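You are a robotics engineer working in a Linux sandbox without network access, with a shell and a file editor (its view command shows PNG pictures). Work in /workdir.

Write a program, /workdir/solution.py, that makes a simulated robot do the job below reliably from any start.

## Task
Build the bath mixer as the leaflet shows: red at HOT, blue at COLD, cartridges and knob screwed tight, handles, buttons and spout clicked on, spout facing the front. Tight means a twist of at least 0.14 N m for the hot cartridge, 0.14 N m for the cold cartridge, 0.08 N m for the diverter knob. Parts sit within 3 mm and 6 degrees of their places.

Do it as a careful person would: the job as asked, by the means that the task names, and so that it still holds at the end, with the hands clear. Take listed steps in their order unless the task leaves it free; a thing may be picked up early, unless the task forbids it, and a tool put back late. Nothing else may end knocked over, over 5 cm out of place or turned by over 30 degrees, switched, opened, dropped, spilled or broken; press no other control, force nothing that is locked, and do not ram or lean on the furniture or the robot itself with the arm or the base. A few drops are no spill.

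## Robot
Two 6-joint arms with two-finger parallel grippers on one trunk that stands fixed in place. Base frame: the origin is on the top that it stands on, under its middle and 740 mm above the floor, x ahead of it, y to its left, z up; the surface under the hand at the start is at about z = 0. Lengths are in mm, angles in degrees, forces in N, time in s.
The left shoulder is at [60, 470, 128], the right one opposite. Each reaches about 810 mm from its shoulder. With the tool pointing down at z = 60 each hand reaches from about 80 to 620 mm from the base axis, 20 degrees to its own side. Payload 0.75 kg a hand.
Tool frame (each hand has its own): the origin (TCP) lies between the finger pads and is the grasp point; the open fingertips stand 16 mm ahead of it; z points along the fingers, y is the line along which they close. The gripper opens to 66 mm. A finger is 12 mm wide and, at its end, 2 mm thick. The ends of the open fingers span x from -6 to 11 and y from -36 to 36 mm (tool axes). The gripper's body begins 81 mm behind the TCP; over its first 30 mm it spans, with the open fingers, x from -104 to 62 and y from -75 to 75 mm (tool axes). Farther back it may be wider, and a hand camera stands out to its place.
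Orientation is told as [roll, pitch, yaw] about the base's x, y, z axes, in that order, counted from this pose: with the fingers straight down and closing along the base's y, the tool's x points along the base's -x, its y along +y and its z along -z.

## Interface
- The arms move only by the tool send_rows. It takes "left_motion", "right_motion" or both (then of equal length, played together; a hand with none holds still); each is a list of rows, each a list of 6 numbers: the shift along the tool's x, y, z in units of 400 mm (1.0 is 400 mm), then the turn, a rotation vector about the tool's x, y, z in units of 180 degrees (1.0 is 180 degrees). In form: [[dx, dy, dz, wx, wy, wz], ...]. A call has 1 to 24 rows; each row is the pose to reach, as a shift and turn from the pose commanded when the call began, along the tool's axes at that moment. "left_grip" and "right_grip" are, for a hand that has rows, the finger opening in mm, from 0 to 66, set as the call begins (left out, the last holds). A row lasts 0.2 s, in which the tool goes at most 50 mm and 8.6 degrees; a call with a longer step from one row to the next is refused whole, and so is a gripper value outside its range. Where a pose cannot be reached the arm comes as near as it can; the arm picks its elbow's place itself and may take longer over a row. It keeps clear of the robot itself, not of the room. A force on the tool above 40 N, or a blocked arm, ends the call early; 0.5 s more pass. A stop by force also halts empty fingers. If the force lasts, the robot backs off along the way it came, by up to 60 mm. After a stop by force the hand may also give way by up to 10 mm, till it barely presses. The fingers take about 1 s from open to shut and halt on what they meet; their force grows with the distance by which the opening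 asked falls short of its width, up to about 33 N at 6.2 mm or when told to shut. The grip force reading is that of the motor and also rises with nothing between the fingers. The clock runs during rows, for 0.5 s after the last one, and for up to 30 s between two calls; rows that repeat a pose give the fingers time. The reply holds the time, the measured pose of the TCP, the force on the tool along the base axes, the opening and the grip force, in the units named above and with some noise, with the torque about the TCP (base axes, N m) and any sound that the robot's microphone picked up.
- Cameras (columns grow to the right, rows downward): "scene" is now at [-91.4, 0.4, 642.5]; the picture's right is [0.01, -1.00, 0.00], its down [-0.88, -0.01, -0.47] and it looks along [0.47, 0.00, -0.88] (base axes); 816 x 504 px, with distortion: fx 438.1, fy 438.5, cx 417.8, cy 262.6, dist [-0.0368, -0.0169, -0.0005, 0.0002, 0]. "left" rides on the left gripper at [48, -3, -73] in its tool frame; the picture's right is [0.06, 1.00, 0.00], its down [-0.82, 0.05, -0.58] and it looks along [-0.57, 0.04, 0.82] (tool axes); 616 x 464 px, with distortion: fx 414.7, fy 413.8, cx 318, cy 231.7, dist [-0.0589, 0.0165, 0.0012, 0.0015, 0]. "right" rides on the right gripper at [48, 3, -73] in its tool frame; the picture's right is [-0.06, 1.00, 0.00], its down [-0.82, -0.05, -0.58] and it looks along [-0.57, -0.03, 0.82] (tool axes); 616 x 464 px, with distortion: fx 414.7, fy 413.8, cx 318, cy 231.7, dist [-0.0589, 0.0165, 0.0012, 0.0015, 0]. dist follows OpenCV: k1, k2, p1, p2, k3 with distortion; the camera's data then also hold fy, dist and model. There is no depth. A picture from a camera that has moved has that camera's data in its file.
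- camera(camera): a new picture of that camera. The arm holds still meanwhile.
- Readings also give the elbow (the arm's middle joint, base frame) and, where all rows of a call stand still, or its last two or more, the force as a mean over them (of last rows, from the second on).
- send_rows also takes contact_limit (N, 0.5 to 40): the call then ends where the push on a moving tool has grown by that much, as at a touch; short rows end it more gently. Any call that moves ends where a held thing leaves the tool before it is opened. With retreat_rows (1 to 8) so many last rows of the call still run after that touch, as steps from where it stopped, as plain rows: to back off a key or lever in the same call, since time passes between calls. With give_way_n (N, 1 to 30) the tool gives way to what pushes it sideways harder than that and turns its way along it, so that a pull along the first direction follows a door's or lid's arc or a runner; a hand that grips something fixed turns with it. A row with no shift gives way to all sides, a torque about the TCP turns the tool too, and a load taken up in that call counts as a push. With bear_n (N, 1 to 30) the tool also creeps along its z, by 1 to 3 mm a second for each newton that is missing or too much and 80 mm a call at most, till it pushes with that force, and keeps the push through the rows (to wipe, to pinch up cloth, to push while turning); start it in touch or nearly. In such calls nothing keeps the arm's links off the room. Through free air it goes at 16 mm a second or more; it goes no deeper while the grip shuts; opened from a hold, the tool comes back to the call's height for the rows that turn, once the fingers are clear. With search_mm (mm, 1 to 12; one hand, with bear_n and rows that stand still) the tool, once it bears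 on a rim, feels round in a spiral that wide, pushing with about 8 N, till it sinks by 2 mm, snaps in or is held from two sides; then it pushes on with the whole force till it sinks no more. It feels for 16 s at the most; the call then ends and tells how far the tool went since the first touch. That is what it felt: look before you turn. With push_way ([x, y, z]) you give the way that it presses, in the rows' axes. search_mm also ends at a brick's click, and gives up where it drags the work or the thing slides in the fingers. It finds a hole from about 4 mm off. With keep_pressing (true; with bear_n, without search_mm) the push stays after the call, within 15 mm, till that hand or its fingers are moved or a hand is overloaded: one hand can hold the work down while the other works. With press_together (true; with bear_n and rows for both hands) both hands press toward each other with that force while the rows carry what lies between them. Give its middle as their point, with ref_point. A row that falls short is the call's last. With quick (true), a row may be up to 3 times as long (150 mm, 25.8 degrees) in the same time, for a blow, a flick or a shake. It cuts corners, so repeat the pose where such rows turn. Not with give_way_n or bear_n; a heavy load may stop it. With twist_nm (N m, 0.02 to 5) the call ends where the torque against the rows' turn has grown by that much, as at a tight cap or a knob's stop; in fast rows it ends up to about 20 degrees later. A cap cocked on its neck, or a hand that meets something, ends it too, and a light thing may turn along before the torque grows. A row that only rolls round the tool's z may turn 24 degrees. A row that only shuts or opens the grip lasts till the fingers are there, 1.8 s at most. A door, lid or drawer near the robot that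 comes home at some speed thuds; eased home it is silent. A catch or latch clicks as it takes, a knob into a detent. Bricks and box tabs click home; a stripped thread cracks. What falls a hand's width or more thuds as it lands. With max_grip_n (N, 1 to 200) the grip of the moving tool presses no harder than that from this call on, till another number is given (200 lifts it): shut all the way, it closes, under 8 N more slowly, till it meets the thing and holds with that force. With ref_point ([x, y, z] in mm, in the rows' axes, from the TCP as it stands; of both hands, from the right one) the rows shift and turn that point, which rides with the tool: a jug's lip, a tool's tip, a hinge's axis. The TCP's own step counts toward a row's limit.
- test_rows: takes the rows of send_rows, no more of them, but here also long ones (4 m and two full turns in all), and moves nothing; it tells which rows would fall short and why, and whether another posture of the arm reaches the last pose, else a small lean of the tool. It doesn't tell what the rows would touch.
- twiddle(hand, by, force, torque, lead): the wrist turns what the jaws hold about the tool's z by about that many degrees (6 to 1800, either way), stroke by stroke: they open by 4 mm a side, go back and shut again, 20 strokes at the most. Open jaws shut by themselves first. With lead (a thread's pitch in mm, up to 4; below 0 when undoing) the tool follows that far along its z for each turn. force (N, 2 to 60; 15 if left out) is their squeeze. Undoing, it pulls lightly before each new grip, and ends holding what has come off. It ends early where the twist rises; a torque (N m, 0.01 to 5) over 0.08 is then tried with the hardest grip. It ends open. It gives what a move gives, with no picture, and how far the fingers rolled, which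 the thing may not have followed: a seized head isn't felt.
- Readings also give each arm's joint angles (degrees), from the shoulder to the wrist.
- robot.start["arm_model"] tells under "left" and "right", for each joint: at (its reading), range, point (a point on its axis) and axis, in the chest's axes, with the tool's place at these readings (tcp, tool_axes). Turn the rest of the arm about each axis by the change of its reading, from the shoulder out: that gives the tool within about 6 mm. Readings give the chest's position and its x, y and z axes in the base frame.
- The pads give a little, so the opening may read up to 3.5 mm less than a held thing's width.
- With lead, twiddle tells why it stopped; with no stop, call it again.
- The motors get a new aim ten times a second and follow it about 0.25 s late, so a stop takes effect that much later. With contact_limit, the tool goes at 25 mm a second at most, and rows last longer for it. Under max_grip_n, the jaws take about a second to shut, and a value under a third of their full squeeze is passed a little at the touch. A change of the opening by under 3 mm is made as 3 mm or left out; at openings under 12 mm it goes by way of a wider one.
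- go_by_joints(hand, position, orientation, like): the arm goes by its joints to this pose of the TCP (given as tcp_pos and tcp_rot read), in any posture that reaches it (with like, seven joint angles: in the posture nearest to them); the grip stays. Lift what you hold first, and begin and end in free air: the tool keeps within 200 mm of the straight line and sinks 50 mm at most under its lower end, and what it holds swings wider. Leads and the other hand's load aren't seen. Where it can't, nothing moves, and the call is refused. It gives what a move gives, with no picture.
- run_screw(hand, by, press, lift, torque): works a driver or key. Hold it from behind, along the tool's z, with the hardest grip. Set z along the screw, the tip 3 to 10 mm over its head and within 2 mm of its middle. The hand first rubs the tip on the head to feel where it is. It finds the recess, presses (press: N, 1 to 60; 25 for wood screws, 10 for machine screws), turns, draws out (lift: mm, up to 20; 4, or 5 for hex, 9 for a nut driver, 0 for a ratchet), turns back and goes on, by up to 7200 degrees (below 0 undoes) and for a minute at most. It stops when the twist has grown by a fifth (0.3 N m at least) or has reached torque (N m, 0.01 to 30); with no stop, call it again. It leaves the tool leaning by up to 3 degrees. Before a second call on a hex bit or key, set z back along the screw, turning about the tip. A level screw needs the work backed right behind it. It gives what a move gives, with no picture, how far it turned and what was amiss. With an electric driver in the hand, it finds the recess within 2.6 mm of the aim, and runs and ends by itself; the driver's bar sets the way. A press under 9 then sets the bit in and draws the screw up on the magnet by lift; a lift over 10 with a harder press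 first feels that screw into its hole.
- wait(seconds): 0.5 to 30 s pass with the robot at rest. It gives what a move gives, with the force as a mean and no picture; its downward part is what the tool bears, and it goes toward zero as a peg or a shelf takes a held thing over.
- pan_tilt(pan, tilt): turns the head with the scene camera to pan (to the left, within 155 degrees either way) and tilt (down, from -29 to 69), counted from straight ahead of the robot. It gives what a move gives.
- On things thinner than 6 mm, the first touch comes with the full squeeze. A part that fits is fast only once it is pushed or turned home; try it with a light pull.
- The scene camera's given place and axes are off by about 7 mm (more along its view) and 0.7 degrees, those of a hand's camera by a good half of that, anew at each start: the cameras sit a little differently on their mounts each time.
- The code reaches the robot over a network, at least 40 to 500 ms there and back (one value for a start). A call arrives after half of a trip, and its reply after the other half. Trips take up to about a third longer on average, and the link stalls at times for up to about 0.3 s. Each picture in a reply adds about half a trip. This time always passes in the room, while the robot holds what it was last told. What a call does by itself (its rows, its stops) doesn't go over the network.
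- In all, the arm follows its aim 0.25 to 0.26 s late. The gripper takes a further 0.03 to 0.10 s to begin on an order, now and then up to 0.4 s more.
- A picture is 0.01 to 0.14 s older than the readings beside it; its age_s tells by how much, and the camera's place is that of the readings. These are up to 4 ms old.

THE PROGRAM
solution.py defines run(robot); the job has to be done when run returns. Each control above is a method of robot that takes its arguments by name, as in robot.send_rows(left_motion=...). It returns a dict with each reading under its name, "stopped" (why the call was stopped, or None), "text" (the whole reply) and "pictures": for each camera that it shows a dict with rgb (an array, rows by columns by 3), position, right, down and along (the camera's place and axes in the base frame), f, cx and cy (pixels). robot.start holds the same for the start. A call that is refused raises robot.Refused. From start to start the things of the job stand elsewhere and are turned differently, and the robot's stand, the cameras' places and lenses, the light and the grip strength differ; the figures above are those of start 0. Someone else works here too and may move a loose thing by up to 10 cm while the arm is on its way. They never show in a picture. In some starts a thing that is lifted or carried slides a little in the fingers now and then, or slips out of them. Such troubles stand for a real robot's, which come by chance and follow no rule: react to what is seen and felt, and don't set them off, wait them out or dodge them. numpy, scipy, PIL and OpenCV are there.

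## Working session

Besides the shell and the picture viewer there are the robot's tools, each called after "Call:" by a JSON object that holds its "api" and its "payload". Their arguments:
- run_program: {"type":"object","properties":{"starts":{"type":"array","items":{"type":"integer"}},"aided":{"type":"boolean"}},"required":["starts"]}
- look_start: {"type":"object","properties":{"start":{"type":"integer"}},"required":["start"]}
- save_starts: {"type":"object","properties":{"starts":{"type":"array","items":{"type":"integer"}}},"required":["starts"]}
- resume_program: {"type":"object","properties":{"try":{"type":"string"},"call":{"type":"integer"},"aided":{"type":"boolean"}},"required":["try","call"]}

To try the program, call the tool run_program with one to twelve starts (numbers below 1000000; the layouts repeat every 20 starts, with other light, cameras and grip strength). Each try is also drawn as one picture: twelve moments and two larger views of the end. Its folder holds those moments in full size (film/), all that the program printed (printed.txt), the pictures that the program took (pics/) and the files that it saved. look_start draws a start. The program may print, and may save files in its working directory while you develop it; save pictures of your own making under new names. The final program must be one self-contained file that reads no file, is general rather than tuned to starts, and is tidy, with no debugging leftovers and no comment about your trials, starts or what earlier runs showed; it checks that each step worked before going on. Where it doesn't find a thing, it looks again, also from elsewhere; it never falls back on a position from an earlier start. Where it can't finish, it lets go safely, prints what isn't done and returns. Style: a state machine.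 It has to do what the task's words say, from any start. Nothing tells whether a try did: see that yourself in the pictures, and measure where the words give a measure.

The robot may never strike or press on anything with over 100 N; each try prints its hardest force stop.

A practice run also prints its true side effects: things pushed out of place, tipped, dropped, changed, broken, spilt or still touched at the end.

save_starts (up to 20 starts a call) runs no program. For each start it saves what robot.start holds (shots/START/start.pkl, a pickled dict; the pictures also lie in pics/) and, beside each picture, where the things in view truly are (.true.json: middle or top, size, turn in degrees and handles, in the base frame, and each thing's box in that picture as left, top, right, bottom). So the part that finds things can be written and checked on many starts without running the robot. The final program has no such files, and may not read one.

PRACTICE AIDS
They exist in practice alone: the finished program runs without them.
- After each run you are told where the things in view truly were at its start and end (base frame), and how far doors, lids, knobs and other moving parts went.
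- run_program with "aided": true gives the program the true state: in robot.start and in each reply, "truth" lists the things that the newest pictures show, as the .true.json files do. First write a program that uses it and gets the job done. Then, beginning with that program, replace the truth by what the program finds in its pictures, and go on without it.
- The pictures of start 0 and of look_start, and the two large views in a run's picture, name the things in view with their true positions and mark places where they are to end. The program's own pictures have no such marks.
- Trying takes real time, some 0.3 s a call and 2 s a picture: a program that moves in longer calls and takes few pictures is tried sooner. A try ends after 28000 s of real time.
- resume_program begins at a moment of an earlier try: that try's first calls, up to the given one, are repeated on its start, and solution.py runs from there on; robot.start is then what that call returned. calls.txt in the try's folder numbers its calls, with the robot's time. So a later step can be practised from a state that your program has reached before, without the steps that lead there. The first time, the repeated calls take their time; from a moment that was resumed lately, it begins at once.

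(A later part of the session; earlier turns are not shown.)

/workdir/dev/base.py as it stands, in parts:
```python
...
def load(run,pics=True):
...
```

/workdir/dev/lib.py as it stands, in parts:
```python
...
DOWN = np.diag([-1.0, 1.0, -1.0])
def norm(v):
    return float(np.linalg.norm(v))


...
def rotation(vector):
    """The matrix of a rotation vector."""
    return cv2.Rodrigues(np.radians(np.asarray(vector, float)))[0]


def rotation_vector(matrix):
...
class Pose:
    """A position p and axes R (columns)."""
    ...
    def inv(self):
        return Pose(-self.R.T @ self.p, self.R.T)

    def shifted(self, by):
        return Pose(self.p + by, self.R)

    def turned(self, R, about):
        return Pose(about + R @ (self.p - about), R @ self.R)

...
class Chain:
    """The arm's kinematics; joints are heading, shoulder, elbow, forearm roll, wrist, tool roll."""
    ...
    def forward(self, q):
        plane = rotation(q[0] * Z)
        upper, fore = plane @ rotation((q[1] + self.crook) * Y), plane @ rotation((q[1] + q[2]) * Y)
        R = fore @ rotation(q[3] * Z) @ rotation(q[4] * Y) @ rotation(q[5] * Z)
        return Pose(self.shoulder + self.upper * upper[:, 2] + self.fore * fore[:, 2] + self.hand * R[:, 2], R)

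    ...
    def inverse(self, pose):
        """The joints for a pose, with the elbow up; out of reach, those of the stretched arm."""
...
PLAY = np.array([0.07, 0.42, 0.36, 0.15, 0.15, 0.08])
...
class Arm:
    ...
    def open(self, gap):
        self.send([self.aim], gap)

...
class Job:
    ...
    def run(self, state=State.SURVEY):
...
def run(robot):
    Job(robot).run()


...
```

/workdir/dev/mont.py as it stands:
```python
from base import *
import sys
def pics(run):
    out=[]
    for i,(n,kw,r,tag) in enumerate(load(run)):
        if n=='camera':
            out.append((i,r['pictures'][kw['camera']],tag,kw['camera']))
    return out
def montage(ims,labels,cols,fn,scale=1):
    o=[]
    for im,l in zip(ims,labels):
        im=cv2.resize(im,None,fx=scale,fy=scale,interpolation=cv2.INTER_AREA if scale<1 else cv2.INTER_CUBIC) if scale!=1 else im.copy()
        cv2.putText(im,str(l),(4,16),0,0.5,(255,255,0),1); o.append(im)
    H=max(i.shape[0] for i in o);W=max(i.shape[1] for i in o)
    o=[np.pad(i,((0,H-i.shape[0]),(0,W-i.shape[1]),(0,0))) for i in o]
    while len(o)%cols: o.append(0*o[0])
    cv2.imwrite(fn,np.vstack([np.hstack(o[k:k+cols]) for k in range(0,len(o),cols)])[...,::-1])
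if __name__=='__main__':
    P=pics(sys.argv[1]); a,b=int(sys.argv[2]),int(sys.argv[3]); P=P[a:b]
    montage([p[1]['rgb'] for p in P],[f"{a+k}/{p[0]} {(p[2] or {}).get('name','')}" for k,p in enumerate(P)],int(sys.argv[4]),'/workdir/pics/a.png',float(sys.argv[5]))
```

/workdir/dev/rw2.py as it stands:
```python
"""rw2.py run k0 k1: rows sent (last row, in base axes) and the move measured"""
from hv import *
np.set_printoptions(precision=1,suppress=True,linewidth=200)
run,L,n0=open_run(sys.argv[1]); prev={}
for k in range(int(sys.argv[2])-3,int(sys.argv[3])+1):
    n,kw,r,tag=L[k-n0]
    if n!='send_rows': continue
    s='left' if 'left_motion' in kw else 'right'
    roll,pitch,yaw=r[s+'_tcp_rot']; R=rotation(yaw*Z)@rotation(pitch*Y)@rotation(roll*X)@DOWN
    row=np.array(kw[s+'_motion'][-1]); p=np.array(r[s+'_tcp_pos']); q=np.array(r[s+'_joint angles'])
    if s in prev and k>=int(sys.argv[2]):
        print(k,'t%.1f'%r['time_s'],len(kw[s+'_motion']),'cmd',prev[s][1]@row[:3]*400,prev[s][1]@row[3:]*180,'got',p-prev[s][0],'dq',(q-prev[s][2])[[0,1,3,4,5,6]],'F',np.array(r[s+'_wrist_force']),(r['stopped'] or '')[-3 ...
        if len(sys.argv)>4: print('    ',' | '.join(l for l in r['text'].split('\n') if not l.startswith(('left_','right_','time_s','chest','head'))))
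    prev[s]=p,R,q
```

```bash
cd /workdir/dev; ls; tail -n 40 fr*.py | cut -c1-220; cat base.py | head -60
```

```text
__pycache__
a1.py
a2.py
base.py
body.py
body2.py
body3.py
bodyfit.py
build.py
cal.pkl
cp.py
devhooks.py
dv.py
e1.py
e10.py
e11.py
e12.py
e2.py
e22.py
e3.py
e4.py
e5.py
e6.py
e7.py
e8.py
e9.py
ed.py
fing.py
fing2.py
fr.pkl
fr.py
fr2.py
fr3.py
fr4.py
fr5.py
frb.py
harness.py
harness2.py
hv.py
lay.py
lg.sh
lib.py
mont.py
p1.py
plan.txt
rows.pkl
rw.py
rw2.py
sel.py
shapes0.py
src
src_old1
src_old2
t1.py
t10.py
t11.py
t12.py
t13.py
t14.py
t15.py
t16.py
t17.py
t18.py
t19.py
t2.py
t20.py
t21.py
t21b.py
t22.py
t23.py
t24.py
t25.py
t26.py
t27.py
t28.py
t29.py
t3.py
t30.py
t4.py
t5.py
t6.py
t7.py
t8.py
t9.py
v005.pkl
v016.pkl
vis0.py
==> fr.py <==
from dv import *
import glob,sys
def jac(ch,q):
    P=ch.forward(q); J=np.zeros((6,6))
    for j in range(6):
        d=np.zeros(6); d[j]=1e-3; Q=ch.forward(q+d)
        J[:3,j]=(Q.p-P.p)/1000/np.radians(1e-3); J[3:,j]=rotation_vector(Q.R@P.R.T)/1e-3
    return J
def data(run):
    L=load(run,False); st=L[0][2]; out=[]
    for s in('left','right'):
        ch=Chain(st['arm_model'][s],st['chest position'])
        def Q(r):
            a,b,c=r[s+'_tcp_rot']; return ch.inverse(Pose(r[s+'_tcp_pos'],rotation(c*Z)@rotation(b*Y)@rotation(a*X)@DOWN))
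        q=Q(st); aim=q.copy(); rows=[]
        for k,(n,kw,r,t) in enumerate(L):
            if n!='send_rows' or s+'_motion' not in kw: continue
            m=np.array(kw[s+'_motion'][-1]); q0,a0=q,aim; q=Q(r)
            aim=q.copy() if r['stopped'] or 'bear_n' in kw else ch.inverse(ch.forward(aim)@Pose(m[:3]*400,rotation(m[3:]*180)))
            tau=jac(ch,q).T@np.r_[r[s+'_wrist_force'],r[s+'_moment']]
            P=ch.forward(q); out_=rotation(q[0]*Z)[:,0]
            g=[np.sin(np.radians(q[1]+ch.crook)),np.sin(np.radians(q[1]+q[2])),P.R[:,2]@out_,np.cross(P.R[:,2],Z)@jac(ch,q)[3:,3],np.cross(P.R[:,2],Z)@jac(ch,q)[3:,4]]
            rows.append(np.r_[k,bool(r['stopped']),r[s+'_gripper_force'],len(kw[s+'_motion']),q,aim-q,tau,q-q0,aim-a0,g,P.p])
        out.append(np.array(rows))
    return out
if __name__=='__main__':
    D={}
    for run in sorted(glob.glob('/workdir/runs/028_*')):
        for s,d in zip('LR',data(run)): D[run[-2:]+s]=d
    pickle.dump(D,open('fr.pkl','wb'))

==> fr2.py <==
import pickle,numpy as np
np.set_printoptions(suppress=True,linewidth=200,precision=3)
D=pickle.load(open('fr.pkl','rb'))
for j,basis in ((0,[]),(1,[0,1,2]),(2,[1,2]),(3,[3]),(4,[4])):
    print('joint',j)
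    for n in ('56L','45R','44L','44R','42L','43R'):
        d=D[n]; d=d[(d[:,1]==0)&(d[:,2]<3)]
        e,tau,g=d[:,10+j],d[:,16+j],d[:,34:39]
        A=np.c_[tau,np.ones(len(d)),g[:,basis]]; c=np.linalg.lstsq(A,e,rcond=None)[0]; r=e-A@c
        mv=np.abs(d[:,22+j])>2
        print(' ',n,len(d),c,'res %.3f'%r.std(),'|tau| moving %.2f +- %.2f'%(np.mean(-tau[mv]*np.sign(d[mv,22+j])),np.std(tau[mv]*np.sign(d[mv,22+j]))))

==> fr3.py <==
import pickle,numpy as np,sys
np.set_printoptions(suppress=True,linewidth=200,precision=2)
D=pickle.load(open('fr.pkl','rb'))
d=D[sys.argv[1]]
for r in d[(d[:,0]>=int(sys.argv[2]))&(d[:,0]<=int(sys.argv[3]))]: print(int(r[0]),int(r[1]),r[4:10].round(),'e',r[10:16],'tau',r[16:19].round(1))

==> fr4.py <==
import pickle,numpy as np,sys
np.set_printoptions(suppress=True,linewidth=200,precision=2)
D=pickle.load(open('fr.pkl','rb'))
for n,d in D.items():
    out=[]
    for j in range(6):
        S=[]
        last=None
        for r in d:
            if r[1]: last=None; continue
            dq=r[22+j]
            if abs(dq)>.25 and np.sign(dq)==np.sign(r[28+j]):
                if last is not None and np.sign(dq)!=np.sign(last[22+j]) and np.abs(r[4:9]-last[4:9]).max()<14 and abs(r[9]-last[9])<30:
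                    S.append(((r[10+j]-last[10+j])*np.sign(dq)/2,r[6]))
                last=r
        S=np.array(S).reshape(-1,2)
        f=lambda m:'%.2f'%np.median(S[m,0]) if m.sum()>2 else ' -- '
        out.append('%s/%s(%d)'%(f(S[:,1]>85),f(S[:,1]<=85),len(S)))
    print(n,*out)

==> fr5.py <==
import pickle,numpy as np,sys
from scipy.optimize import least_squares
np.set_printoptions(suppress=True,linewidth=200,precision=2)
D=pickle.load(open('fr.pkl','rb'))
for j,G in ((0,lambda r:0),(1,lambda r:.55*r[34]+.45*r[35]+.12*r[36]),(2,lambda r:r[35]+.3*r[36]),(3,lambda r:r[37]),(4,lambda r:r[38])):
    A=[];y=[];who=[]
    for n,d in D.items():
        last=None
        for r in d:
            if r[1]: last=None; continue
            dq=r[22+j]
            if abs(dq)>.25 and np.sign(dq)==np.sign(r[28+j]):
                s=np.sign(dq); sp=min(abs(r[28+j])/r[3],3)
                f=np.array([s,s*abs(G(r)),G(r),s*sp,s*min(abs(dq),2),r[2]>3])
                if last is not None and abs(r[9]-last[2][9])<60 and r[0]-last[2][0]<5: A.append(f-last[0]); y.append(r[10+j]-last[1]); who.append(n)
                last=f,r[10+j],r
    A,y,who=np.array(A),np.array(y),np.array(who)
    c=least_squares(lambda c:np.r_[A@c-y,.01*c],np.zeros(6),loss='soft_l1',f_scale=.1).x
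    r=A@c-y; rev=A[:,0]!=0
    print(j,len(y),c,'mad rev %.2f same %.2f'%(np.median(np.abs(r[rev])),np.median(np.abs(r[~rev]))),'90%% %.2f'%np.percentile(np.abs(r),90),'G',np.percentile([G(r) for r in D['47L']],[5,50,95]))
    if j in(1,2): print('   by arm',*['%s %.2f'%(n,np.median(-r[rev&(who==n)]*np.sign(A[rev&(who==n),0])/2)) for n in D])

==> frb.py <==
from dv import *
import glob,sys
def jac(ch,q):
    P=ch.forward(q); J=np.zeros((6,6))
    for j in range(6):
        d=np.zeros(6); d[j]=1e-3; Q=ch.forward(q+d)
        J[:3,j]=(Q.p-P.p)/1000/np.radians(1e-3); J[3:,j]=rotation_vector(Q.R@P.R.T)/1e-3
    return J
def step(C,R,m):
    if MODE==1: return Pose(C.p+R@m[:3]*400,R@rotation(m[3:]*180)@R.T@C.R)
    if MODE==2: return Pose(C.p+R@m[:3]*400,C.R@rotation(m[3:]*180))
    if MODE==3: return Pose(C.p+C.R@m[:3]*400,R@rotation(m[3:]*180)@R.T@C.R)
MODE=int(sys.argv[1])
def data(run):
    L=load(run,False); st=L[0][2]; out=[]
    for s in('left','right'):
        ch=Chain(st['arm_model'][s],st['chest position'])
        def Q(r):
            a,b,c=r[s+'_tcp_rot']; return ch.inverse(Pose(r[s+'_tcp_pos'],rotation(c*Z)@rotation(b*Y)@rotation(a*X)@DOWN))
        q=Q(st); aim=q.copy(); rows=[]
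        for k,(n,kw,r,t) in enumerate(L):
            if n!='send_rows' or s+'_motion' not in kw: continue
            m=np.array(kw[s+'_motion'][-1]); q0,a0=q,aim; q=Q(r)
            aim=q.copy() if r['stopped'] or 'bear_n' in kw else ch.inverse(step(ch.forward(aim),ch.forward(q0).R,m))
            tau=jac(ch,q).T@np.r_[r[s+'_wrist_force'],r[s+'_moment']]
            P=ch.forward(q); out_=rotation(q[0]*Z)[:,0]
            g=[np.sin(np.radians(q[1]+ch.crook)),np.sin(np.radians(q[1]+q[2])),P.R[:,2]@out_,np.cross(P.R[:,2],Z)@jac(ch,q)[3:,3],np.cross(P.R[:,2],Z)@jac(ch,q)[3:,4]]
            rows.append(np.r_[k,bool(r['stopped']),r[s+'_gripper_force'],len(kw[s+'_motion']),q,aim-q,tau,q-q0,aim-a0,g,P.p])
        out.append(np.array(rows))
    return out
if __name__=='__main__':
    D={}
    for run in sorted(glob.glob('/workdir/runs/028_start4[2347]')):
        for s,d in zip('LR',data(run)): D[run[-2:]+s]=d
    pickle.dump(D,open('fr.pkl','wb'))
import numpy as np, pickle, time, cv2
from scipy.spatial.transform import Rotation as Rot
R0=np.diag([-1.,1,-1])
def rot(rpy): return Rot.from_euler('xyz',rpy,degrees=True).as_matrix()@R0
def rpy_of(R): return Rot.from_matrix(R@R0).as_euler('xyz',degrees=True)
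def rv(w): return Rot.from_rotvec(np.asarray(w,float),degrees=True).as_matrix()
def rvec(R): return Rot.from_matrix(R).as_rotvec(degrees=True)
class Log:
    """robot proxy that logs every call"""
    def __init__(s,robot):
        s.r=robot; s.start=robot.start; s.Refused=robot.Refused; s.f=open('log.pkl','wb'); s.tag=None; s.n=0
        s.put('start',{},robot.start)
    def put(s,name,kw,r):
        r=dict(r)
        if r.get('pictures'):
            r['pictures']={c:{**p,'rgb':cv2.imencode('.png',p['rgb'])[1].tobytes()} for c,p in r['pictures'].items()}
        pickle.dump((name,kw,r,s.tag),s.f); s.f.flush()
    def __getattr__(s,name):
        def f(**kw):
            r=getattr(s.r,name)(**kw); s.n+=1; s.put(name,kw,r); return r
        return f
def load(run,pics=True):
    out=[]
    with open(run+'/log.pkl','rb') as f:
        while True:
            try: e=pickle.load(f)
            except EOFError: break
            if pics:
                for p in (e[2].get('pictures') or {}).values(): p['rgb']=cv2.imdecode(np.frombuffer(p['rgb'],np.uint8),1)
            out.append(e)
    return out
class Simple:
    def __init__(s,robot):
        s.r=Log(robot); st=s.last=robot.start
        s.cmd={h:(np.array(st[h+'_tcp_pos']),R0.copy()) for h in('left','right')}
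    def move(s,h,p,R,grip=None,step=30,hold=0,say=True,**extra):
        p0,Ra=s.cmd[h]; Rb=rot(R) if np.ndim(R)==1 else R
        d=Ra.T@(np.array(p)-p0); w=rvec(Ra.T@Rb)
        n=int(max(1,np.linalg.norm(d)/step+1,np.linalg.norm(w)/8+1))
        if n+hold>24:
            s.move(h,(p0+np.array(p))/2,Ra@rv(w/2),grip,step,0,False); return s.move(h,p,Rb,grip,step,hold,say,**extra)
        rows=[[float(v) for v in np.r_[d*(i+1)/n/400,w*(i+1)/n/180]] for i in range(n)]
        rows+=[rows[-1]]*hold
        kw={h+'_motion':rows,**extra}
        if grip is not None: kw[h+'_grip']=grip
        s.r.tag=dict(h=h,p=np.array(p,float),R=Rb)
        r=s.last=s.r.send_rows(**kw)
        s.cmd[h]=(np.array(p,float),Rb)
        if say: print(h[0],np.round(p,1),'err',np.round(np.array(r[h+'_tcp_pos'])-p,1),np.round(rvec(rot(r[h+'_tcp_rot'])@Rb.T),1),'F',r[h+'_wrist_force'],r[h+'_moment'],r['stopped'] or '',r['time_s'])
        return r
class Kin:
    """PoE kinematics from arm_model; q has 6 entries (dummy joint dropped), degrees"""
    IDX=[0,1,3,4,5,6]
    def __init__(s,start,h):
        m=start['arm_model'][h]; c=np.array(start['chest position']); s.c=c=np.array([0,0,128.])
        s.at=np.array(m['at'])[s.IDX]; s.pt=np.array(m['point'])[s.IDX]+c
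        s.ax=np.array(m['axis'])[s.IDX]; s.ax/=np.linalg.norm(s.ax,axis=1)[:,None]
        s.rng=np.array(m['range'])[s.IDX]
        s.p=np.array(m['tcp'])+c; s.R=Rot.from_matrix(np.array(m['tool_axes']).T).as_matrix()
    def fk(s,q,jac=False):
```

```bash
cd /workdir/dev; cat > gm.py <<'E'
"""collects, per arm and stretch between stops, the composed commands and the readings"""
from dv import *
import glob,sys
def data(run):
    L=load(run,False); st=L[0][2]; out=[]
    for s in('left','right'):
        ch=Chain(st['arm_model'][s],st['chest position'])
        def P(r):
            a,b,c=r[s+'_tcp_rot']; return Pose(r[s+'_tcp_pos'],rotation(c*Z)@rotation(b*Y)@rotation(a*X)@DOWN)
        A=P(st); q=ch.inverse(A); seg=dict(run=run[-2:]+s[0],ch=ch,A0=A,why='start',rows=[]); out.append(seg); sense=np.zeros(6)
        for k,(n,kw,r,t) in enumerate(L):
            if n!='send_rows' or s+'_motion' not in kw: continue
            ms=np.array(kw[s+'_motion']); q0=q; q=ch.inverse(P(r))
            if r['stopped'] or 'bear_n' in kw:
                A=P(r); seg=dict(run=run[-2:]+s[0],ch=ch,A0=A,why='seek' if 'bear_n' in kw else 'twist' if 'twist_nm' in kw else 'other',k=k,rows=[]); out.append(seg); continue
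            As=[A]+[A@Pose(m[:3]*400,rotation(m[3:]*180)) for m in ms]; A=As[-1]
            Q=np.array([ch.inverse(a) for a in As])
            # monotone travel of each joint at the end of the call
            d=np.diff(Q,axis=0)[::-1]; sg=np.sign(d[0]); run_=np.array([ (d[:,j]*np.cumprod(np.sign(d[:,j])==sg[j])).sum() for j in range(6)])
            seg['rows'].append(dict(k=k,A=A,q=q,dq=q-q0,tail=run_,last=d[0],grip=r[s+'_gripper_force'],n=len(ms),t=r['time_s']))
    return out
D=[s for run in sorted(glob.glob('/workdir/runs/028_*')) for s in data(run)]
pickle.dump(D,open('gm.pkl','wb'))
print(len(D),[(s['run'],s['why'],len(s['rows'])) for s in D if len(s['rows'])>30])
E
python3 gm.py
cat > gm2.py <<'E'
from dv import *
np.set_printoptions(suppress=True,linewidth=200,precision=2)
D=pickle.load(open('gm.pkl','rb'))
def G(ch,q):
    P=ch.forward(q); out=rotation(q[0]*Z)[:,0]
    fore=rotation(q[0]*Z)@rotation((q[1]+q[2])*Y); lever=np.cross(P.R[:,2],-Z)
    u,f,h=np.sin(np.radians(q[1]+ch.crook)),np.sin(np.radians(q[1]+q[2])),P.R[:,2]@out
    cam=P.R[:,0]@out
    return u,f,h,cam,lever@fore[:,2],lever@(fore@rotation(q[3]*Z))[:,1]
if __name__=='__main__':
  for s in D:
    if s['why']!='start' or s['run'] not in sys.argv[1:]: continue
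    print(s['run'],s['A0'].p,rotation_vector(s['A0'].R@DOWN.T))
    E=Pose().turned(DOWN@s['A0'].R.T,s['A0'].p).shifted(6*Z)
    for r in s['rows']:
        if np.all(np.abs(r['tail'][1:3])>3): print(r['k'],r['n'],r['q'].round(),'e',s['ch'].inverse(E@r['A'])-r['q'],'s',np.sign(r['tail']*(np.abs(r['tail'])>1)).astype(int),'last',r['last'][:3].round(1),r['grip']>3)
E
python3 gm2.py 46l | head -70
```

```text
58 [('40l', 'start', 69), ('40l', 'twist', 61), ('40l', 'seek', 89), ('40r', 'start', 91), ('40r', 'twist', 116), ('40r', 'twist', 58), ('40r', 'seek', 81), ('42l', 'start', 98), ('42l', 'twist', 53), ('42l', 'seek', 54), ('42l', 'seek', 85), ('42r', 'start', 80), ('42r', 'twist', 54), ('42r', 'seek', 55), ('42r', 'twist', 72), ('42r', 'other', 47), ('43l', 'start', 75), ('43l', 'twist', 192), ('43r', 'start', 48), ('43r', 'twist', 51), ('43r', 'seek', 59), ('43r', 'twist', 35), ('43r', 'seek', 52), ('44l', 'start', 103), ('44l', 'twist', 75), ('44r', 'start', 32), ('44r', 'seek', 69), ('44r', 'twist', 108), ('45l', 'start', 47), ('45l', 'seek', 52), ('45l', 'twist', 56), ('45l', 'seek', 51), ('45l', 'twist', 128), ('45r', 'start', 177), ('45r', 'seek', 38), ('46l', 'start', 99), ('46l', 'twist', 61), ('46l', 'seek', 78), ('46r', 'start', 85), ('46r', 'twist', 95), ('46r', 'twist', 93), ('47l', 'start', 148), ('47l', 'twist', 145), ('47r', 'start', 81), ('47r', 'twist', 103), ('47r', 'twist', 171), ('56l', 'start', 131), ('56r', 'start', 62)]Traceback (most recent call last):
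  File "/workdir/dev/gm2.py", line 12, in <module>
    if s['why']!='start' or s['run'] not in sys.argv[1:]: continue
                                            ^^^
NameError: name 'sys' is not defined. Did you forget to import 'sys'?
```

```bash
cd /workdir/dev; sed -i '1a import sys' gm2.py; python3 gm2.py 45r | head -70 | cut -c1-170
```

```text
45r [ 394.7 -470.   202.8] [-0.1  0.9  0. ]
3 19 [-60. -26. 114.   1.  93.  -0.] e [-0.42 -0.82  0.14  0.14  0.02 -0.34] s [-1 -1  1  0  1  0] last [-3.2 -1.2  0.8] False
13 24 [18.  3. 84. -0. 93.  0.] e [ 0.3  -0.57 -0.42 -0.13 -0.25  0.09] s [ 1  1 -1  0  0  0] last [ 3.3  1.2 -1.2] False
14 14 [64. 21. 68. -1. 92.  1.] e [ 0.21 -0.42 -1.04 -0.07  0.27  0.14] s [ 1  1 -1  0  0  0] last [ 3.3  1.2 -1.2] False
16 9 [ 63.  -1. 102.  -1.  80. -13.] e [-0.16 -1.48 -0.22  0.3   0.14 -0.45] s [-1 -1  1  1 -1 -1] last [-0.1 -2.4  3.8] False
18 24 [-16. -19. 110.   1.  89.  -4.] e [-0.2  -1.01 -0.24  0.1   0.68  0.22] s [-1 -1  1  0  1  1] last [-3.3 -0.7  0.3] False
19 13 [-59. -28. 113.   1.  95.   2.] e [-0.55 -0.57  0.01  0.14  0.26 -0.35] s [-1 -1  1  0  1  1] last [-3.3 -0.7  0.3] False
232 24 [20. 15. 69. -1. 97.  4.] e [ 0.12 -0.59 -0.4   0.09 -0.23  0.18] s [ 1  1 -1  0  1  1] last [ 3.3  1.8 -1.8] False
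233 20 [85. 51. 35. -2. 97.  6.] e [-0.07 -0.17 -1.86  0.07  0.44  0.43] s [ 1  1 -1  0  0  1] last [ 3.3  1.8 -1.8] False
246 9 [ 59.  32.  45.  -1. 103.   6.] e [ 0.21 -2.05 -0.27  0.26 -0.01  0.28] s [-1 -1  1  0 -1  0] last [-3.2 -1.5  2.8] True
265 16 [ 67. -16. 116.  -0.  80.  11.] e [ 0.81 -1.33  0.13  0.23 -0.39  0.61] s [ 1 -1  1  0 -1  1] last [ 0.4 -2.8  3.7] False
266 3 [ 67. -11. 127.  -1.  65.  11.] e [ 0.52 -0.23  0.12  0.11 -0.45  0.59] s [ 0  1  1  0 -1  0] last [0. 2. 3.] False
269 4 [ 66.  -6. 132.  -0.  55. -12.] e [ 0.28 -0.1  -0.23  0.3   0.01  0.16] s [ 0  1  1  0 -1 -1] last [-0.1  1.2  1.1] False
271 2 [ 66. -10. 127.  -0.  65. -13.] e [ 0.68 -1.09 -1.17  0.35  0.44  0.46] s [ 0 -1 -1  0  1  0] last [ 0.  -2.3 -2.5] False
274 24 [-12. -21. 118.   1.  84.  -3.] e [-0.28 -1.42 -0.36  0.45  0.24  0.25] s [-1 -1 -1  0  1  1] last [-3.3 -0.4 -0.4] False
275 14 [-58. -27. 113.   1.  95.   3.] e [-0.9  -1.14 -0.62  0.16  0.35 -0.35] s [-1 -1 -1  0  1  1] last [-3.3 -0.4 -0.4] False
278 24 [ 20. -20. 128.  -1.  73.  -6.] e [ 0.69 -0.4   0.25  0.35 -0.02  0.42] s [ 1  1  1 -1 -1 -1] last [3.3 0.3 0.6] False
282 2 [ 46. -12. 138.  -1.  56.  -5.] e [ 0.46  0.13 -0.02  0.45 -0.5   1.06] s [ 0  1  1  1 -1  1] last [-0.2  2.7  2.4] False
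291 3 [ 47. -17. 133.  -1.  66.  -5.] e [ 0.8  -1.18 -0.73  0.31  0.02  0.62] s [ 0 -1 -1  0  1  0] last [ 0.  -2.  -2.3] True
292 12 [75. 18. 91. -1. 74.  1.] e [ 0.25 -0.21 -1.21  0.21  0.15  0.47] s [ 1  1 -1  0  1  1] last [ 2.4  2.9 -3.5] True
293 2 [75. 21. 95. -1. 66.  1.] e [ 0.11 -0.34 -0.06  0.06 -0.34  0.42] s [ 0  1  1  0 -1  0] last [0.  1.9 2. ] True
306 3 [75. 18. 90. -0. 74.  1.] e [ 0.44 -1.87 -1.14  0.32  0.31  0.14] s [ 0 -1 -1  0  1  0] last [-0.  -1.1 -1.7] False
307 24 [ -3.  -9. 103.   1.  86.   2.] e [-0.28 -1.5   0.5   0.38  0.28  0.16] s [-1 -1  1  0  1  1] last [-3.2 -1.1  0.6] False
308 17 [-58. -28. 113.   1.  95.   3.] e [-0.97 -1.    0.4   0.21  0.42 -0.48] s [-1 -1  1  0  1  0] last [-3.2 -1.1  0.6] False
459 24 [ 21.   7.  79.  -1.  96. -15.] e [ 0.15 -0.53 -0.61  0.41 -0.11  0.42] s [ 1  1 -1 -1  0 -1] last [ 3.3  1.5 -1.4] False
460 17 [ 77.  32.  57.  -2.  95. -27.] e [-0.2   0.15 -2.95  0.27  1.03  0.29] s [ 1  1 -1  0  0 -1] last [ 3.3  1.5 -1.4] False
475 12 [59. 29. 57. -1. 93. 15.] e [ 0.2  -1.71 -1.25  0.25  0.4   0.82] s [-1 -1  1  0 -1  1] last [-1.5 -0.3  0.5] True
496 24 [-18.  -8.  93.   0.  95.   8.] e [-0.82 -2.    1.13  0.59 -0.15 -0.29] s [-1 -1  1  0  1 -1] last [-3.3 -1.5  1.5] False
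497 12 [-57. -27. 112.   1.  95.   4.] e [-1.44 -1.46  0.55  0.24  0.87 -0.83] s [-1 -1  1  0  1 -1] last [-3.3 -1.5  1.5] False
555 24 [22.  9. 76. -1. 97.  2.] e [ 0.   -0.74 -0.2   0.37 -0.29  0.43] s [ 1  1 -1  0  1 -1] last [ 3.3  1.5 -1.5] False
556 16 [74. 33. 54. -2. 97.  1.] e [ 0.23  0.19 -2.55  0.06  0.78  0.67] s [ 1  1 -1  0  0 -1] last [ 3.3  1.5 -1.5] False
573 8 [ 75.  35.  41.  -0. 105.   1.] e [ 0.46  1.49 -5.27  0.24  2.45  0.56] s [ 0  1 -1  0  1  0] last [-0.   1.6 -6.9] True
574 5 [ 59.  32.  48.   0. 101.   6.] e [ 0.19 -1.76 -1.21  0.38  0.48  0.66] s [-1 -1  1  0 -1  1] last [-3.1 -1.5  2.6] True
592 15 [ 32. -10. 104.  -1.  87.   4.] e [-0.03 -1.41 -0.05  0.59  0.15  0.68] s [-1 -1  1 -1 -1 -1] last [-1.8 -2.7  3.7] False
593 6 [ 32.  -3. 122.  -0.  63.   4.] e [ 0.19 -0.46  0.35  0.69 -0.25  0.7 ] s [ 0  1  1  0 -1  0] last [-0.   1.8  2.2] False
605 8 [ 33. -13. 109.  -0.  81.   5.] e [ 0.7  -1.58 -0.65  0.47  0.22  0.89] s [ 0 -1 -1  0  1  0] last [ 0.  -0.6 -3.7] True
606 20 [ 65.  40.  34.  -2. 103.  16.] e [ 0.06  1.16 -4.62 -0.    1.8   0.44] s [ 1  1 -1 -1  1  1] last [ 1.6  2.7 -3.9] True
607 5 [64. 48. 36. -2. 91. 16.] e [-0.05  0.28 -2.07  0.31  0.92  0.62] s [ 0  1  1  0 -1  0] last [-0.   1.9  0.1] True
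622 13 [ 29.  20.  70.  -0.  90. -62.] e [ 0.02 -2.03  0.23  0.59 -0.22  0.26] s [-1 -1  1  1 -1 -1] last [-2.8 -2.2  3.8] False
626 8 [   9.   29.   94.   54.   66. -111.] e [ 0.17 -0.9   1.03  1.54 -0.52 -0.06] s [-1  1  1  1 -1 -1] last [-2.5  1.1  1.6] False
636 6 [ 14.  21.  84.  50.  75. -93.] e [ 0.34 -2.35 -0.6   0.8  -0.1   0.58] s [ 0 -1 -1 -1  1  1] last [ 0.  -1.4 -2.6] True
637 24 [ 22.  41.  47.  42. 109.  61.] e [ 0.23 -1.33  0.4   0.81 -0.62  0.02] s [ 1  1 -1 -1  1  1] last [ 0.3  0.8 -1.5] True
639 4 [ 23.  45.  58.  39. 101.  64.] e [ 0.07 -1.19  1.    0.93 -0.73 -0.34] s [ 0  1  1 -1 -1 -1] last [-0.   1.1  2.1] True
640 3 [25. 43. 62. 39. 98. 65.] e [ 0.32 -2.77  0.26  1.22 -0.24  0.42] s [ 1 -1  1  1 -1  1] last [ 0.8 -1.   1.2] True
```

```bash
cd /workdir/dev; cat > gm.py <<'E'
"""collects, per arm and stretch between stops, the rows and the readings"""
from dv import *
import glob,sys
def data(run):
    L=load(run,False); st=L[0][2]; out=[]
    for s in('left','right'):
        ch=Chain(st['arm_model'][s],st['chest position'])
        def P(r):
            a,b,c=r[s+'_tcp_rot']; return Pose(r[s+'_tcp_pos'],rotation(c*Z)@rotation(b*Y)@rotation(a*X)@DOWN)
        A=P(st); q=ch.inverse(A); seg=dict(run=run[-2:]+s[0],ch=ch,A0=A,why='start',k=0,rows=[]); out.append(seg)
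        for k,(n,kw,r,t) in enumerate(L):
            if n!='send_rows' or s+'_motion' not in kw: continue
            ms=np.array(kw[s+'_motion']); q0=q; q=ch.inverse(P(r))
            if r['stopped'] or 'bear_n' in kw:
                A=P(r); seg=dict(run=run[-2:]+s[0],ch=ch,A0=A,why='seek' if 'bear_n' in kw else 'twist' if 'twist_nm' in kw else 'other',k=k,rows=[]); out.append(seg); continue
            As=[A]+[A@Pose(m[:3]*400,rotation(m[3:]*180)) for m in ms]; A=As[-1]
            Q=np.array([ch.inverse(a) for a in As])
            d=np.diff(Q,axis=0)[::-1]; sg=np.sign(d[0]); run_=np.array([ (d[:,j]*np.cumprod(np.sign(d[:,j])==sg[j])).sum() for j in range(6)])
            stride=max(norm(a.p-b.p) for a,b in zip(As,As[1:]))
            seg['rows'].append(dict(k=k,A=A,As=As,q=q,q0=q0,dq=q-q0,tail=run_,last=d[0],grip=r[s+'_gripper_force'],n=len(ms),t=r['time_s'],stride=stride))
    return out
D=[s for run in sorted(glob.glob('/workdir/runs/028_*')) for s in data(run)]
pickle.dump(D,open('gm.pkl','wb'))
E
python3 gm.py
cat > gm3.py <<'E'
from gm2 import *
from scipy.sparse import lil_matrix
# global fit: joint error = gravity + sense*(play + play2*|gravity| + lag*speed); one E per stretch of at most 25 free moves
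S=[]
for s in D:
    rows=[r for r in s['rows'] if r['stride']>7 and np.sum(np.abs(r['tail'][1:3])>2)==2]
    for i in range(0,len(rows),14):
        if len(rows[i:i+14])>=6: S.append((s,rows[i:i+14]))
print(len(S),sum(len(r) for s,r in S))
def model(c,ch,q,s,last):
    u,f,h,cam,l4,l5=G(ch,q)
    g=np.array([0,c[0]*u+c[1]*f+c[2]*h+c[3],c[4]*f+c[5]*h+c[6],c[7]*l4,c[8]*l5+c[9]*cam,0])
    play=c[10:16]+np.array([0,c[16]*abs(g[1]),c[17]*abs(g[2]),0,0,0])+c[18:24]*np.abs(last)
    return g+s*play
def jac(ch,q):
    P=ch.forward(q); J=np.zeros((6,6))
    for j in range(6):
        d=np.zeros(6); d[j]=1e-3; Q=ch.forward(q+d); J[:3,j]=(Q.p-P.p)/1e-3; J[3:,j]=rotation_vector(Q.R@P.R.T)/1e-3
    return J
for s,rows in S:
    for r in rows:
        r['s']=np.sign(r['tail'])*(np.abs(r['tail'])>1)*(np.abs(r['dq'])>.3); r['Ji']=np.linalg.inv(jac(s['ch'],r['q'])); r['w']=np.where(r['s']!=0,1,.35)
def res(x,show=False):
    c=x[:24]; out=[]
    for i,(s,rows) in enumerate(S):
        e=x[24+6*i:30+6*i]; E=Pose(e[:3]).turned(rotation(e[3:]),np.array([300,0,100.]))
        for r in rows:
            C=E@r['A']; M=s['ch'].forward(r['q']+model(c,s['ch'],r['q'],r['s'],r['last']))
            d=np.r_[C.p-M.p,rotation_vector(C.R@M.R.T)]
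            out.append(d if show else d*[1,1,1,6,6,4])
    return np.array(out) if show else np.r_[np.ravel(out),.05*c]
n=sum(len(r) for s,r in S); sp=lil_matrix((6*n+24,24+6*len(S)),dtype=int); sp[:,:24]=1; k=0
for i,(s,rows) in enumerate(S): sp[k:k+6*len(rows),24+6*i:30+6*i]=1; k+=6*len(rows)
x=np.zeros(24+6*len(S)); x[10:16]=PLAY
x=least_squares(res,x,jac_sparsity=sp,loss='soft_l1',f_scale=1,max_nfev=25,x_scale='jac').x
c=x[:24]; print('shoulder',c[:4],'elbow',c[4:7],'roll',c[7],'wrist',c[8:10]); print('play',c[10:16],c[16:18],'lag',c[18:24])
d=res(x,True); print('mad',np.median(np.abs(d),0),'90%',np.percentile(np.abs(d),90,0),'99%',np.percentile(np.abs(d),99,0))
k=0
for i,(s,rows) in enumerate(S):
    print(s['run'],s['why'],rows[0]['k'],x[24+6*i:30+6*i],'rms',np.sqrt((d[k:k+len(rows)]**2).mean(0))[:3]); k+=len(rows)
pickle.dump((x,d),open('gm3.pkl','wb'))
E
time python3 gm3.py | cut -c1-150 | head -48
```

```text
86 1072
shoulder [-0.91 -0.24 -0.18 -0.19] elbow [-0.26 -0.04 -0.2 ] roll -0.40466977322465747 wrist [-0.17  0.07]
play [0.11 0.35 0.37 0.09 0.14 0.08] [0.43 0.14] lag [-0.02  0.03  0.03  0.06  0.05  0.04]
mad [0.63 0.64 0.56 0.09 0.09 0.12] 90% [1.89 1.81 1.65 0.24 0.24 0.3 ] 99% [3.28 4.93 4.37 0.45 0.44 0.77]
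40l start 1 [ 1.67 -1.87  7.46 -0.67 -0.58 -0.04] rms [0.69 1.02 2.42]
40l start 46 [ 0.74 -1.87  6.8  -0.65 -0.67 -0.13] rms [0.87 0.74 1.  ]
40l twist 145 [ 0.2  -1.15  8.09 -1.12 -0.39  1.58] rms [1.11 1.13 0.92]
40l seek 416 [ 0.36 -1.64  8.98 -1.14 -0.54 -0.16] rms [0.92 1.14 3.13]
40l seek 499 [ 1.01 -1.35  9.16 -1.16 -0.57 -0.14] rms [1.11 1.16 0.89]
40r start 3 [ 1.08  2.02  8.62  0.99 -0.46 -0.01] rms [1.44 1.33 0.91]
40r start 70 [ 0.18  3.48  9.58  1.47 -0.28 -0.03] rms [1.07 1.17 0.73]
40r twist 237 [-4.44  1.89  6.57  0.63 -0.59  1.62] rms [0.86 0.68 1.13]
40r twist 372 [ 1.1  -1.19  5.99  0.77 -0.85  0.82] rms [1.23 1.03 0.68]
40r seek 584 [ 1.61  1.52  6.2   0.56 -0.63 -0.  ] rms [1.1  0.68 0.83]
42l start 1 [ 1.61 -1.49  4.76 -0.31 -0.55 -0.05] rms [0.68 0.71 0.43]
42l start 59 [ 2.09 -0.86  4.53 -0.33 -0.63 -0.02] rms [0.96 0.6  0.8 ]
42l twist 169 [ 2.51 -2.41  8.95 -0.9  -0.72  1.41] rms [1.69 1.33 0.58]
42l seek 295 [11.51  3.6  -3.03  0.37 -0.03  1.3 ] rms [1.04 1.15 1.26]
42l seek 490 [ 31.54  10.22 -11.61   0.5   -0.61   2.92] rms [0.66 0.8  0.66]
42l seek 583 [ 30.57  10.22 -11.54   0.48  -0.66   2.83] rms [1.1  0.72 2.47]
42r start 3 [ 0.69  2.05  9.41  1.13 -0.52  0.07] rms [0.83 0.62 0.36]
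42r start 112 [ 1.47  0.74  8.19  1.05 -0.46  0.17] rms [0.72 0.82 0.62]
42r twist 257 [-2.2  -0.32  7.33  0.56 -0.45  1.05] rms [0.55 0.41 0.59]
42r twist 457 [ 2.82  1.06  9.28  1.22 -1.07  0.46] rms [0.69 0.7  0.43]
42r other 661 [ 0.92  1.7   5.14  0.46 -0.39  0.05] rms [0.9  0.77 0.62]
43l start 1 [ 2.2   0.03  3.2  -0.04 -0.64 -0.11] rms [1.14 1.05 1.25]
43l twist 140 [ 2.89 -2.28  7.96 -0.81 -0.61  1.58] rms [1.21 0.84 0.96]
43l twist 244 [11.41  2.45  7.19 -0.74 -0.7   2.89] rms [2.35 5.68 2.5 ]
43l twist 438 [11.87  7.2   5.6  -0.66 -0.74  3.06] rms [0.97 2.11 1.06]
43l twist 545 [11.19  6.34  5.83 -0.67 -0.76  3.07] rms [1.19 1.41 1.49]
43r start 2 [ 2.6   0.24  2.17 -0.12 -0.93  0.11] rms [1.19 1.24 0.9 ]
43r start 173 [ 4.52 -2.03 -0.78 -0.41 -0.94  0.1 ] rms [1.1  0.57 0.69]
43r twist 233 [-3.62  2.86  9.47  1.07 -0.44  2.19] rms [0.97 0.98 1.  ]
43r twist 426 [ 2.52  0.61  8.71  1.17 -0.84  0.58] rms [1.44 1.23 0.97]
43r seek 533 [  6.52  -5.03 -10.43  -1.11   0.14  -0.67] rms [1.24 1.   0.58]
43r seek 623 [ 0.96  1.7   8.41  0.95 -0.56  0.05] rms [1.15 0.66 1.51]
44l start 1 [ 1.57 -2.07  7.71 -0.75 -0.65 -0.08] rms [0.72 1.86 1.06]
44l start 73 [ 2.62  0.56  6.86 -0.53 -0.65  0.12] rms [1.47 2.42 1.23]
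44l twist 244 [ 8.05  2.9   9.36 -0.46 -0.31  3.09] rms [1.64 5.45 1.25]
44l twist 343 [ 8.34  6.14 11.82 -0.6  -0.15  3.37] rms [1.55 1.92 3.62]
44r start 3 [ 1.48  1.73  9.12  0.97 -0.71  0.06] rms [1.51 0.94 0.89]
44r seek 176 [-2.47  1.1  10.85  1.15 -0.8   0.33] rms [2.01 0.64 1.42]
44r twist 339 [-2.96  0.09  7.37  0.72 -0.64  1.57] rms [1.01 1.29 1.07]
44r twist 495 [ 0.67  1.06  9.16  1.39 -0.9   0.69] rms [1.66 1.5  1.01]
45l start 1 [ 1.45 -1.77  4.76 -0.37 -0.5  -0.09] rms [0.71 0.78 3.05]
45l seek 80 [ 0.87 -2.1  10.37 -1.21 -0.53 -0.11] rms [0.95 0.39 0.56]
45l twist 137 [ 0.86  0.13  6.29 -0.38 -0.45  0.06] rms [0.94 0.47 0.71]
45l twist 197 [-0.49 -2.38  9.32 -1.27 -0.49  1.56] rms [0.98 1.   1.03]
real	1m55.562s
user	1m55.652s
sys	0m0.069s
```

```bash
cd /workdir/dev; grep -h "reply t" /workdir/runs/028_*/dev.txt | cut -c1-250 | sed 's/reply t [0-9.]* //' | head -50; python3 rw2.py 028_start42 293 298 v | cut -c1-300
```

```text
407 [-5.0 11.5 -5.3] 22.9 the left tool went since the first touch: [-2.7, 1.1, -13.9] | stopped in row 3 (left hand): it sank and bears again, or is held from two sides; the commanded pose is now th
576 [-1.7 -1.1 -2.8] 19.2 the right tool went since the first touch: [-2.9, -3.1, -6.9] | heard: snap | stopped in row 3 (right hand): it sank and bears again, or is held from two sides; the commanded pose is now t
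288 [-7.1 4.4 9.8] 39.9 the left tool went since the first touch: [2.1, -0.8, -3.1]
390 [11.3 12.8 8.2] 25.7 the right tool went since the first touch: [-0.3, -0.6, -5.9] | stopped in row 3 (right hand): it sank and bears again, or is held from two sides; the commanded pose is now t
480 [-20.1 17.8 15.1] 22.8 the left tool went since the first touch: [0.0, 0.9, -0.4]
659 [1.4 -0.1 1.9] 0.00 stopped in row 5 (right hand): the held thing left the tool; the commanded pose is now the measured one
196 [-4.5 -7.4 8.3] 23.0 the right tool went since the first touch: [-0.1, -0.2, -0.8]
358 [-1.9 -3.6 0.6] 25.7 the right tool went since the first touch: [-0.4, -0.7, -5.9] | stopped in row 3 (right hand): it sank and bears again, or is held from two sides; the commanded pose is now t
525 [-4.1 -3.5 12.7] 23.0 the right tool went since the first touch: [-0.5, -1.8, -0.2]
616 [-0.4 0.3 1.5] 19.1 the right tool went since the first touch: [-1.5, -1.8, -6.4] | heard: snap | stopped in row 3 (right hand): it sank and bears again, or is held from two sides; the commanded pose is now t
121 [2.7 3.0 4.7] 18.4 the right tool went since the first touch: [-3.4, -5.0, -5.6] | stopped in row 3 (right hand): it sank and bears again, or is held from two sides; the commanded pose is now t
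140 [-10.6 -6.1 11.7] 17.8 the right tool went since the first touch: [-0.6, -1.3, 0.2]
155 [0.9 -4.4 6.1] 17.8 the right tool went since the first touch: [-2.4, -1.6, -0.1]
168 [9.4 10.0 7.1] 17.8 the right tool went since the first touch: [-0.5, 0.0, -1.5] | stopped in row 3 (right hand): it sank and bears again, or is held from two sides; the commanded pose is now t
73 [3.0 -7.0 3.8] 17.7 the left tool went since the first touch: [0.1, -1.3, -4.3] | stopped in row 3 (left hand): it sank and bears again, or is held from two sides; the commanded pose is now th
160 [-0.4 1.2 0.8] 23.0 the left tool went since the first touch: [-0.5, 0.1, -4.2] | stopped in row 3 (left hand): it sank and bears again, or is held from two sides; the commanded pose is now th
337 [0.6 -0.7 3.0] 26.0 the left tool went since the first touch: [-2.1, 0.6, -7.0] | stopped in row 3 (left hand): it sank and bears again, or is held from two sides; the commanded pose is now th
648 [-3.9 -0.4 -0.7] 21.2 the right tool went since the first touch: [1.1, -1.0, -20.1] | stopped in row 3 (right hand): it sank and bears again, or is held from two sides; the commanded pose is now t
675 [5.0 13.6 5.8] 21.2 the right tool went since the first touch: [-0.5, 2.6, -13.4] | stopped in row 3 (right hand): it sank and bears again, or is held from two sides; the commanded pose is now t
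300 [3.2 -1.8 14.4] 39.9 the left tool went since the first touch: [-2.7, -0.6, -2.5]
547 [7.3 -15.3 9.7] 19.2 the left tool went since the first touch: [0.4, -0.1, -0.8] | heard: snap | stopped in row 3 (left hand): it sank and bears again, or is held from two sides; the commanded pose is now th
294 t491.6 2 cmd [ 0.2 -0.6 36.3] [ 0.7  0.5 -0. ] got [-0.1  0.2 47.7] dq [ 0.  -0.1 -8.9  0.   8.4  0. ] F [-10.8  15.4  -6.1] 
     left joints allow a turn about the tool's z of: [180.0, -160.0]
295 t493.8 8 cmd [152.7 158.2  -1.5] [ 1.7  1.  16.4] got [153.7 159.1  -0.6] dq [-23.9   4.   -7.    0.2   5.   -7.3] F [-17.3  10.7  -7.3] 
     left joints allow a turn about the tool's z of: [170.0, -170.0]
296 t495.0 3 cmd [ -2.8  -2.5 -75.5] [ 0.2  0.5 -0.3] got [ -1.2  -4.3 -78.4] dq [  0.4   0.   14.9   0.1 -14.4  -0.1] F [10.6 -7.1  3.5] 
     left joints allow a turn about the tool's z of: [170.0, -170.0]
297 t495.9 1 cmd [0. 0. 0.] [0. 0. 0.] got [-0.4  0.2 -0.4] dq [0.  0.  0.1 0.  0.  0. ] F [ 0.6 -0.1 -0.7] 
     left joints allow a turn about the tool's z of: [170.0, -170.0]
```

```bash
cd /workdir/dev; cat > gm4.py <<'E'
from gm2 import *
from fr import jac
import glob
x,_=pickle.load(open('gm3.pkl','rb')); c=x[:24]
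def sag(ch,q):
    u,f,h,cam,l4,l5=G(ch,q)
    return np.array([0,c[0]*u+c[1]*f+c[2]*h+c[3],c[4]*f+c[5]*h+c[6],c[7]*l4,c[8]*l5+c[9]*cam,0])
def play(ch,q):
    g=sag(ch,q); return c[10:16]+np.array([0,c[16]*abs(g[1]),c[17]*abs(g[2]),0,0,0])
LOG={}
R=[]
for s in D:
    ch=s['ch']; name=s['run'][:2]; side={'l':'left','r':'right'}[s['run'][2]]
    if name not in LOG: LOG[name]=load('/workdir/runs/028_start'+name,False)
    E=None
    for r in s['rows']:
        rep=LOG[name][r['k']][2]; F=np.r_[rep[side+'_wrist_force'],rep[side+'_moment']]
        if r['stride']>7 and np.sum(np.abs(r['tail'][1:3])>1)==2:
            sn=np.sign(r['tail'])*(np.abs(r['tail'])>.7)
            E=ch.forward(r['q']+sag(ch,r['q'])+sn*play(ch,r['q']))@r['A'].inv(); k0=r['k']
        elif E is not None and r['k']-k0<14 and F[2]>17:
            e=ch.inverse(E@r['A'])-r['q']-sag(ch,r['q']); tau=-jac(ch,r['q']).T@F
            R.append(np.r_[e,tau,F[:3],r['q']]); 
R=np.array(R); print(len(R))
for j in range(5):
    e,t=R[:,j],R[:,6+j]
    k=least_squares(lambda k:k[0]*t-e,[.1],loss='soft_l1',f_scale=.2).x[0]
    k2=least_squares(lambda k:k[0]*t+k[1]-e,[.1,0],loss='soft_l1',f_scale=.2).x
    print(j,'deg/Nm %.3f'%k,'K %.0f'%(57.3/k),k2,'corr %.2f'%np.corrcoef(e,t)[0,1],'tau',np.percentile(t,[5,50,95]),'e',np.percentile(e,[5,50,95]))
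print(R[::6,[1,7,2,8,4,10,12,13,14,17]])
E
python3 gm4.py
```

```text
33
0 deg/Nm 0.413 K 139 [0.44 0.05] corr 0.64 tau [-0.63 -0.06  0.46] e [-0.44  0.04  0.26]
1 deg/Nm 0.202 K 284 [0.13 0.65] corr 0.67 tau [ 6.39  8.81 12.3 ] e [1.29 1.83 2.46]
2 deg/Nm 0.221 K 259 [0.08 0.82] corr 0.39 tau [1.38 5.49 7.16] e [0.37 1.17 1.71]
3 deg/Nm 0.391 K 147 [ 0.39 -0.02] corr 0.39 tau [-0.32 -0.    0.29] e [-0.37  0.01  0.25]
4 deg/Nm 0.671 K 85 [ 0.27 -0.76] corr 0.55 tau [-2.24 -0.99  1.17] e [-1.66 -0.88 -0.07]
[[  0.88   5.95   1.07   4.35  -0.37  -0.11  -1.9   -0.6   17.5  116.59]
 [  1.8    8.35   1.12   6.41  -0.53   0.38   2.2    2.7   19.8   84.49]
 [  2.49  12.95   1.7    5.98  -1.63  -1.68  -3.6   -4.7   26.    59.13]
 [  1.83   7.86   0.69   5.89   0.17   0.51   1.     4.3   18.1   96.62]
 [  2.29  12.44   1.49   7.2   -1.78  -2.    -5.6   -5.9   34.3  101.87]
 [  2.74  12.2    1.3    6.21  -1.69  -2.14  -6.3   -6.    30.8   93.1 ]]
```

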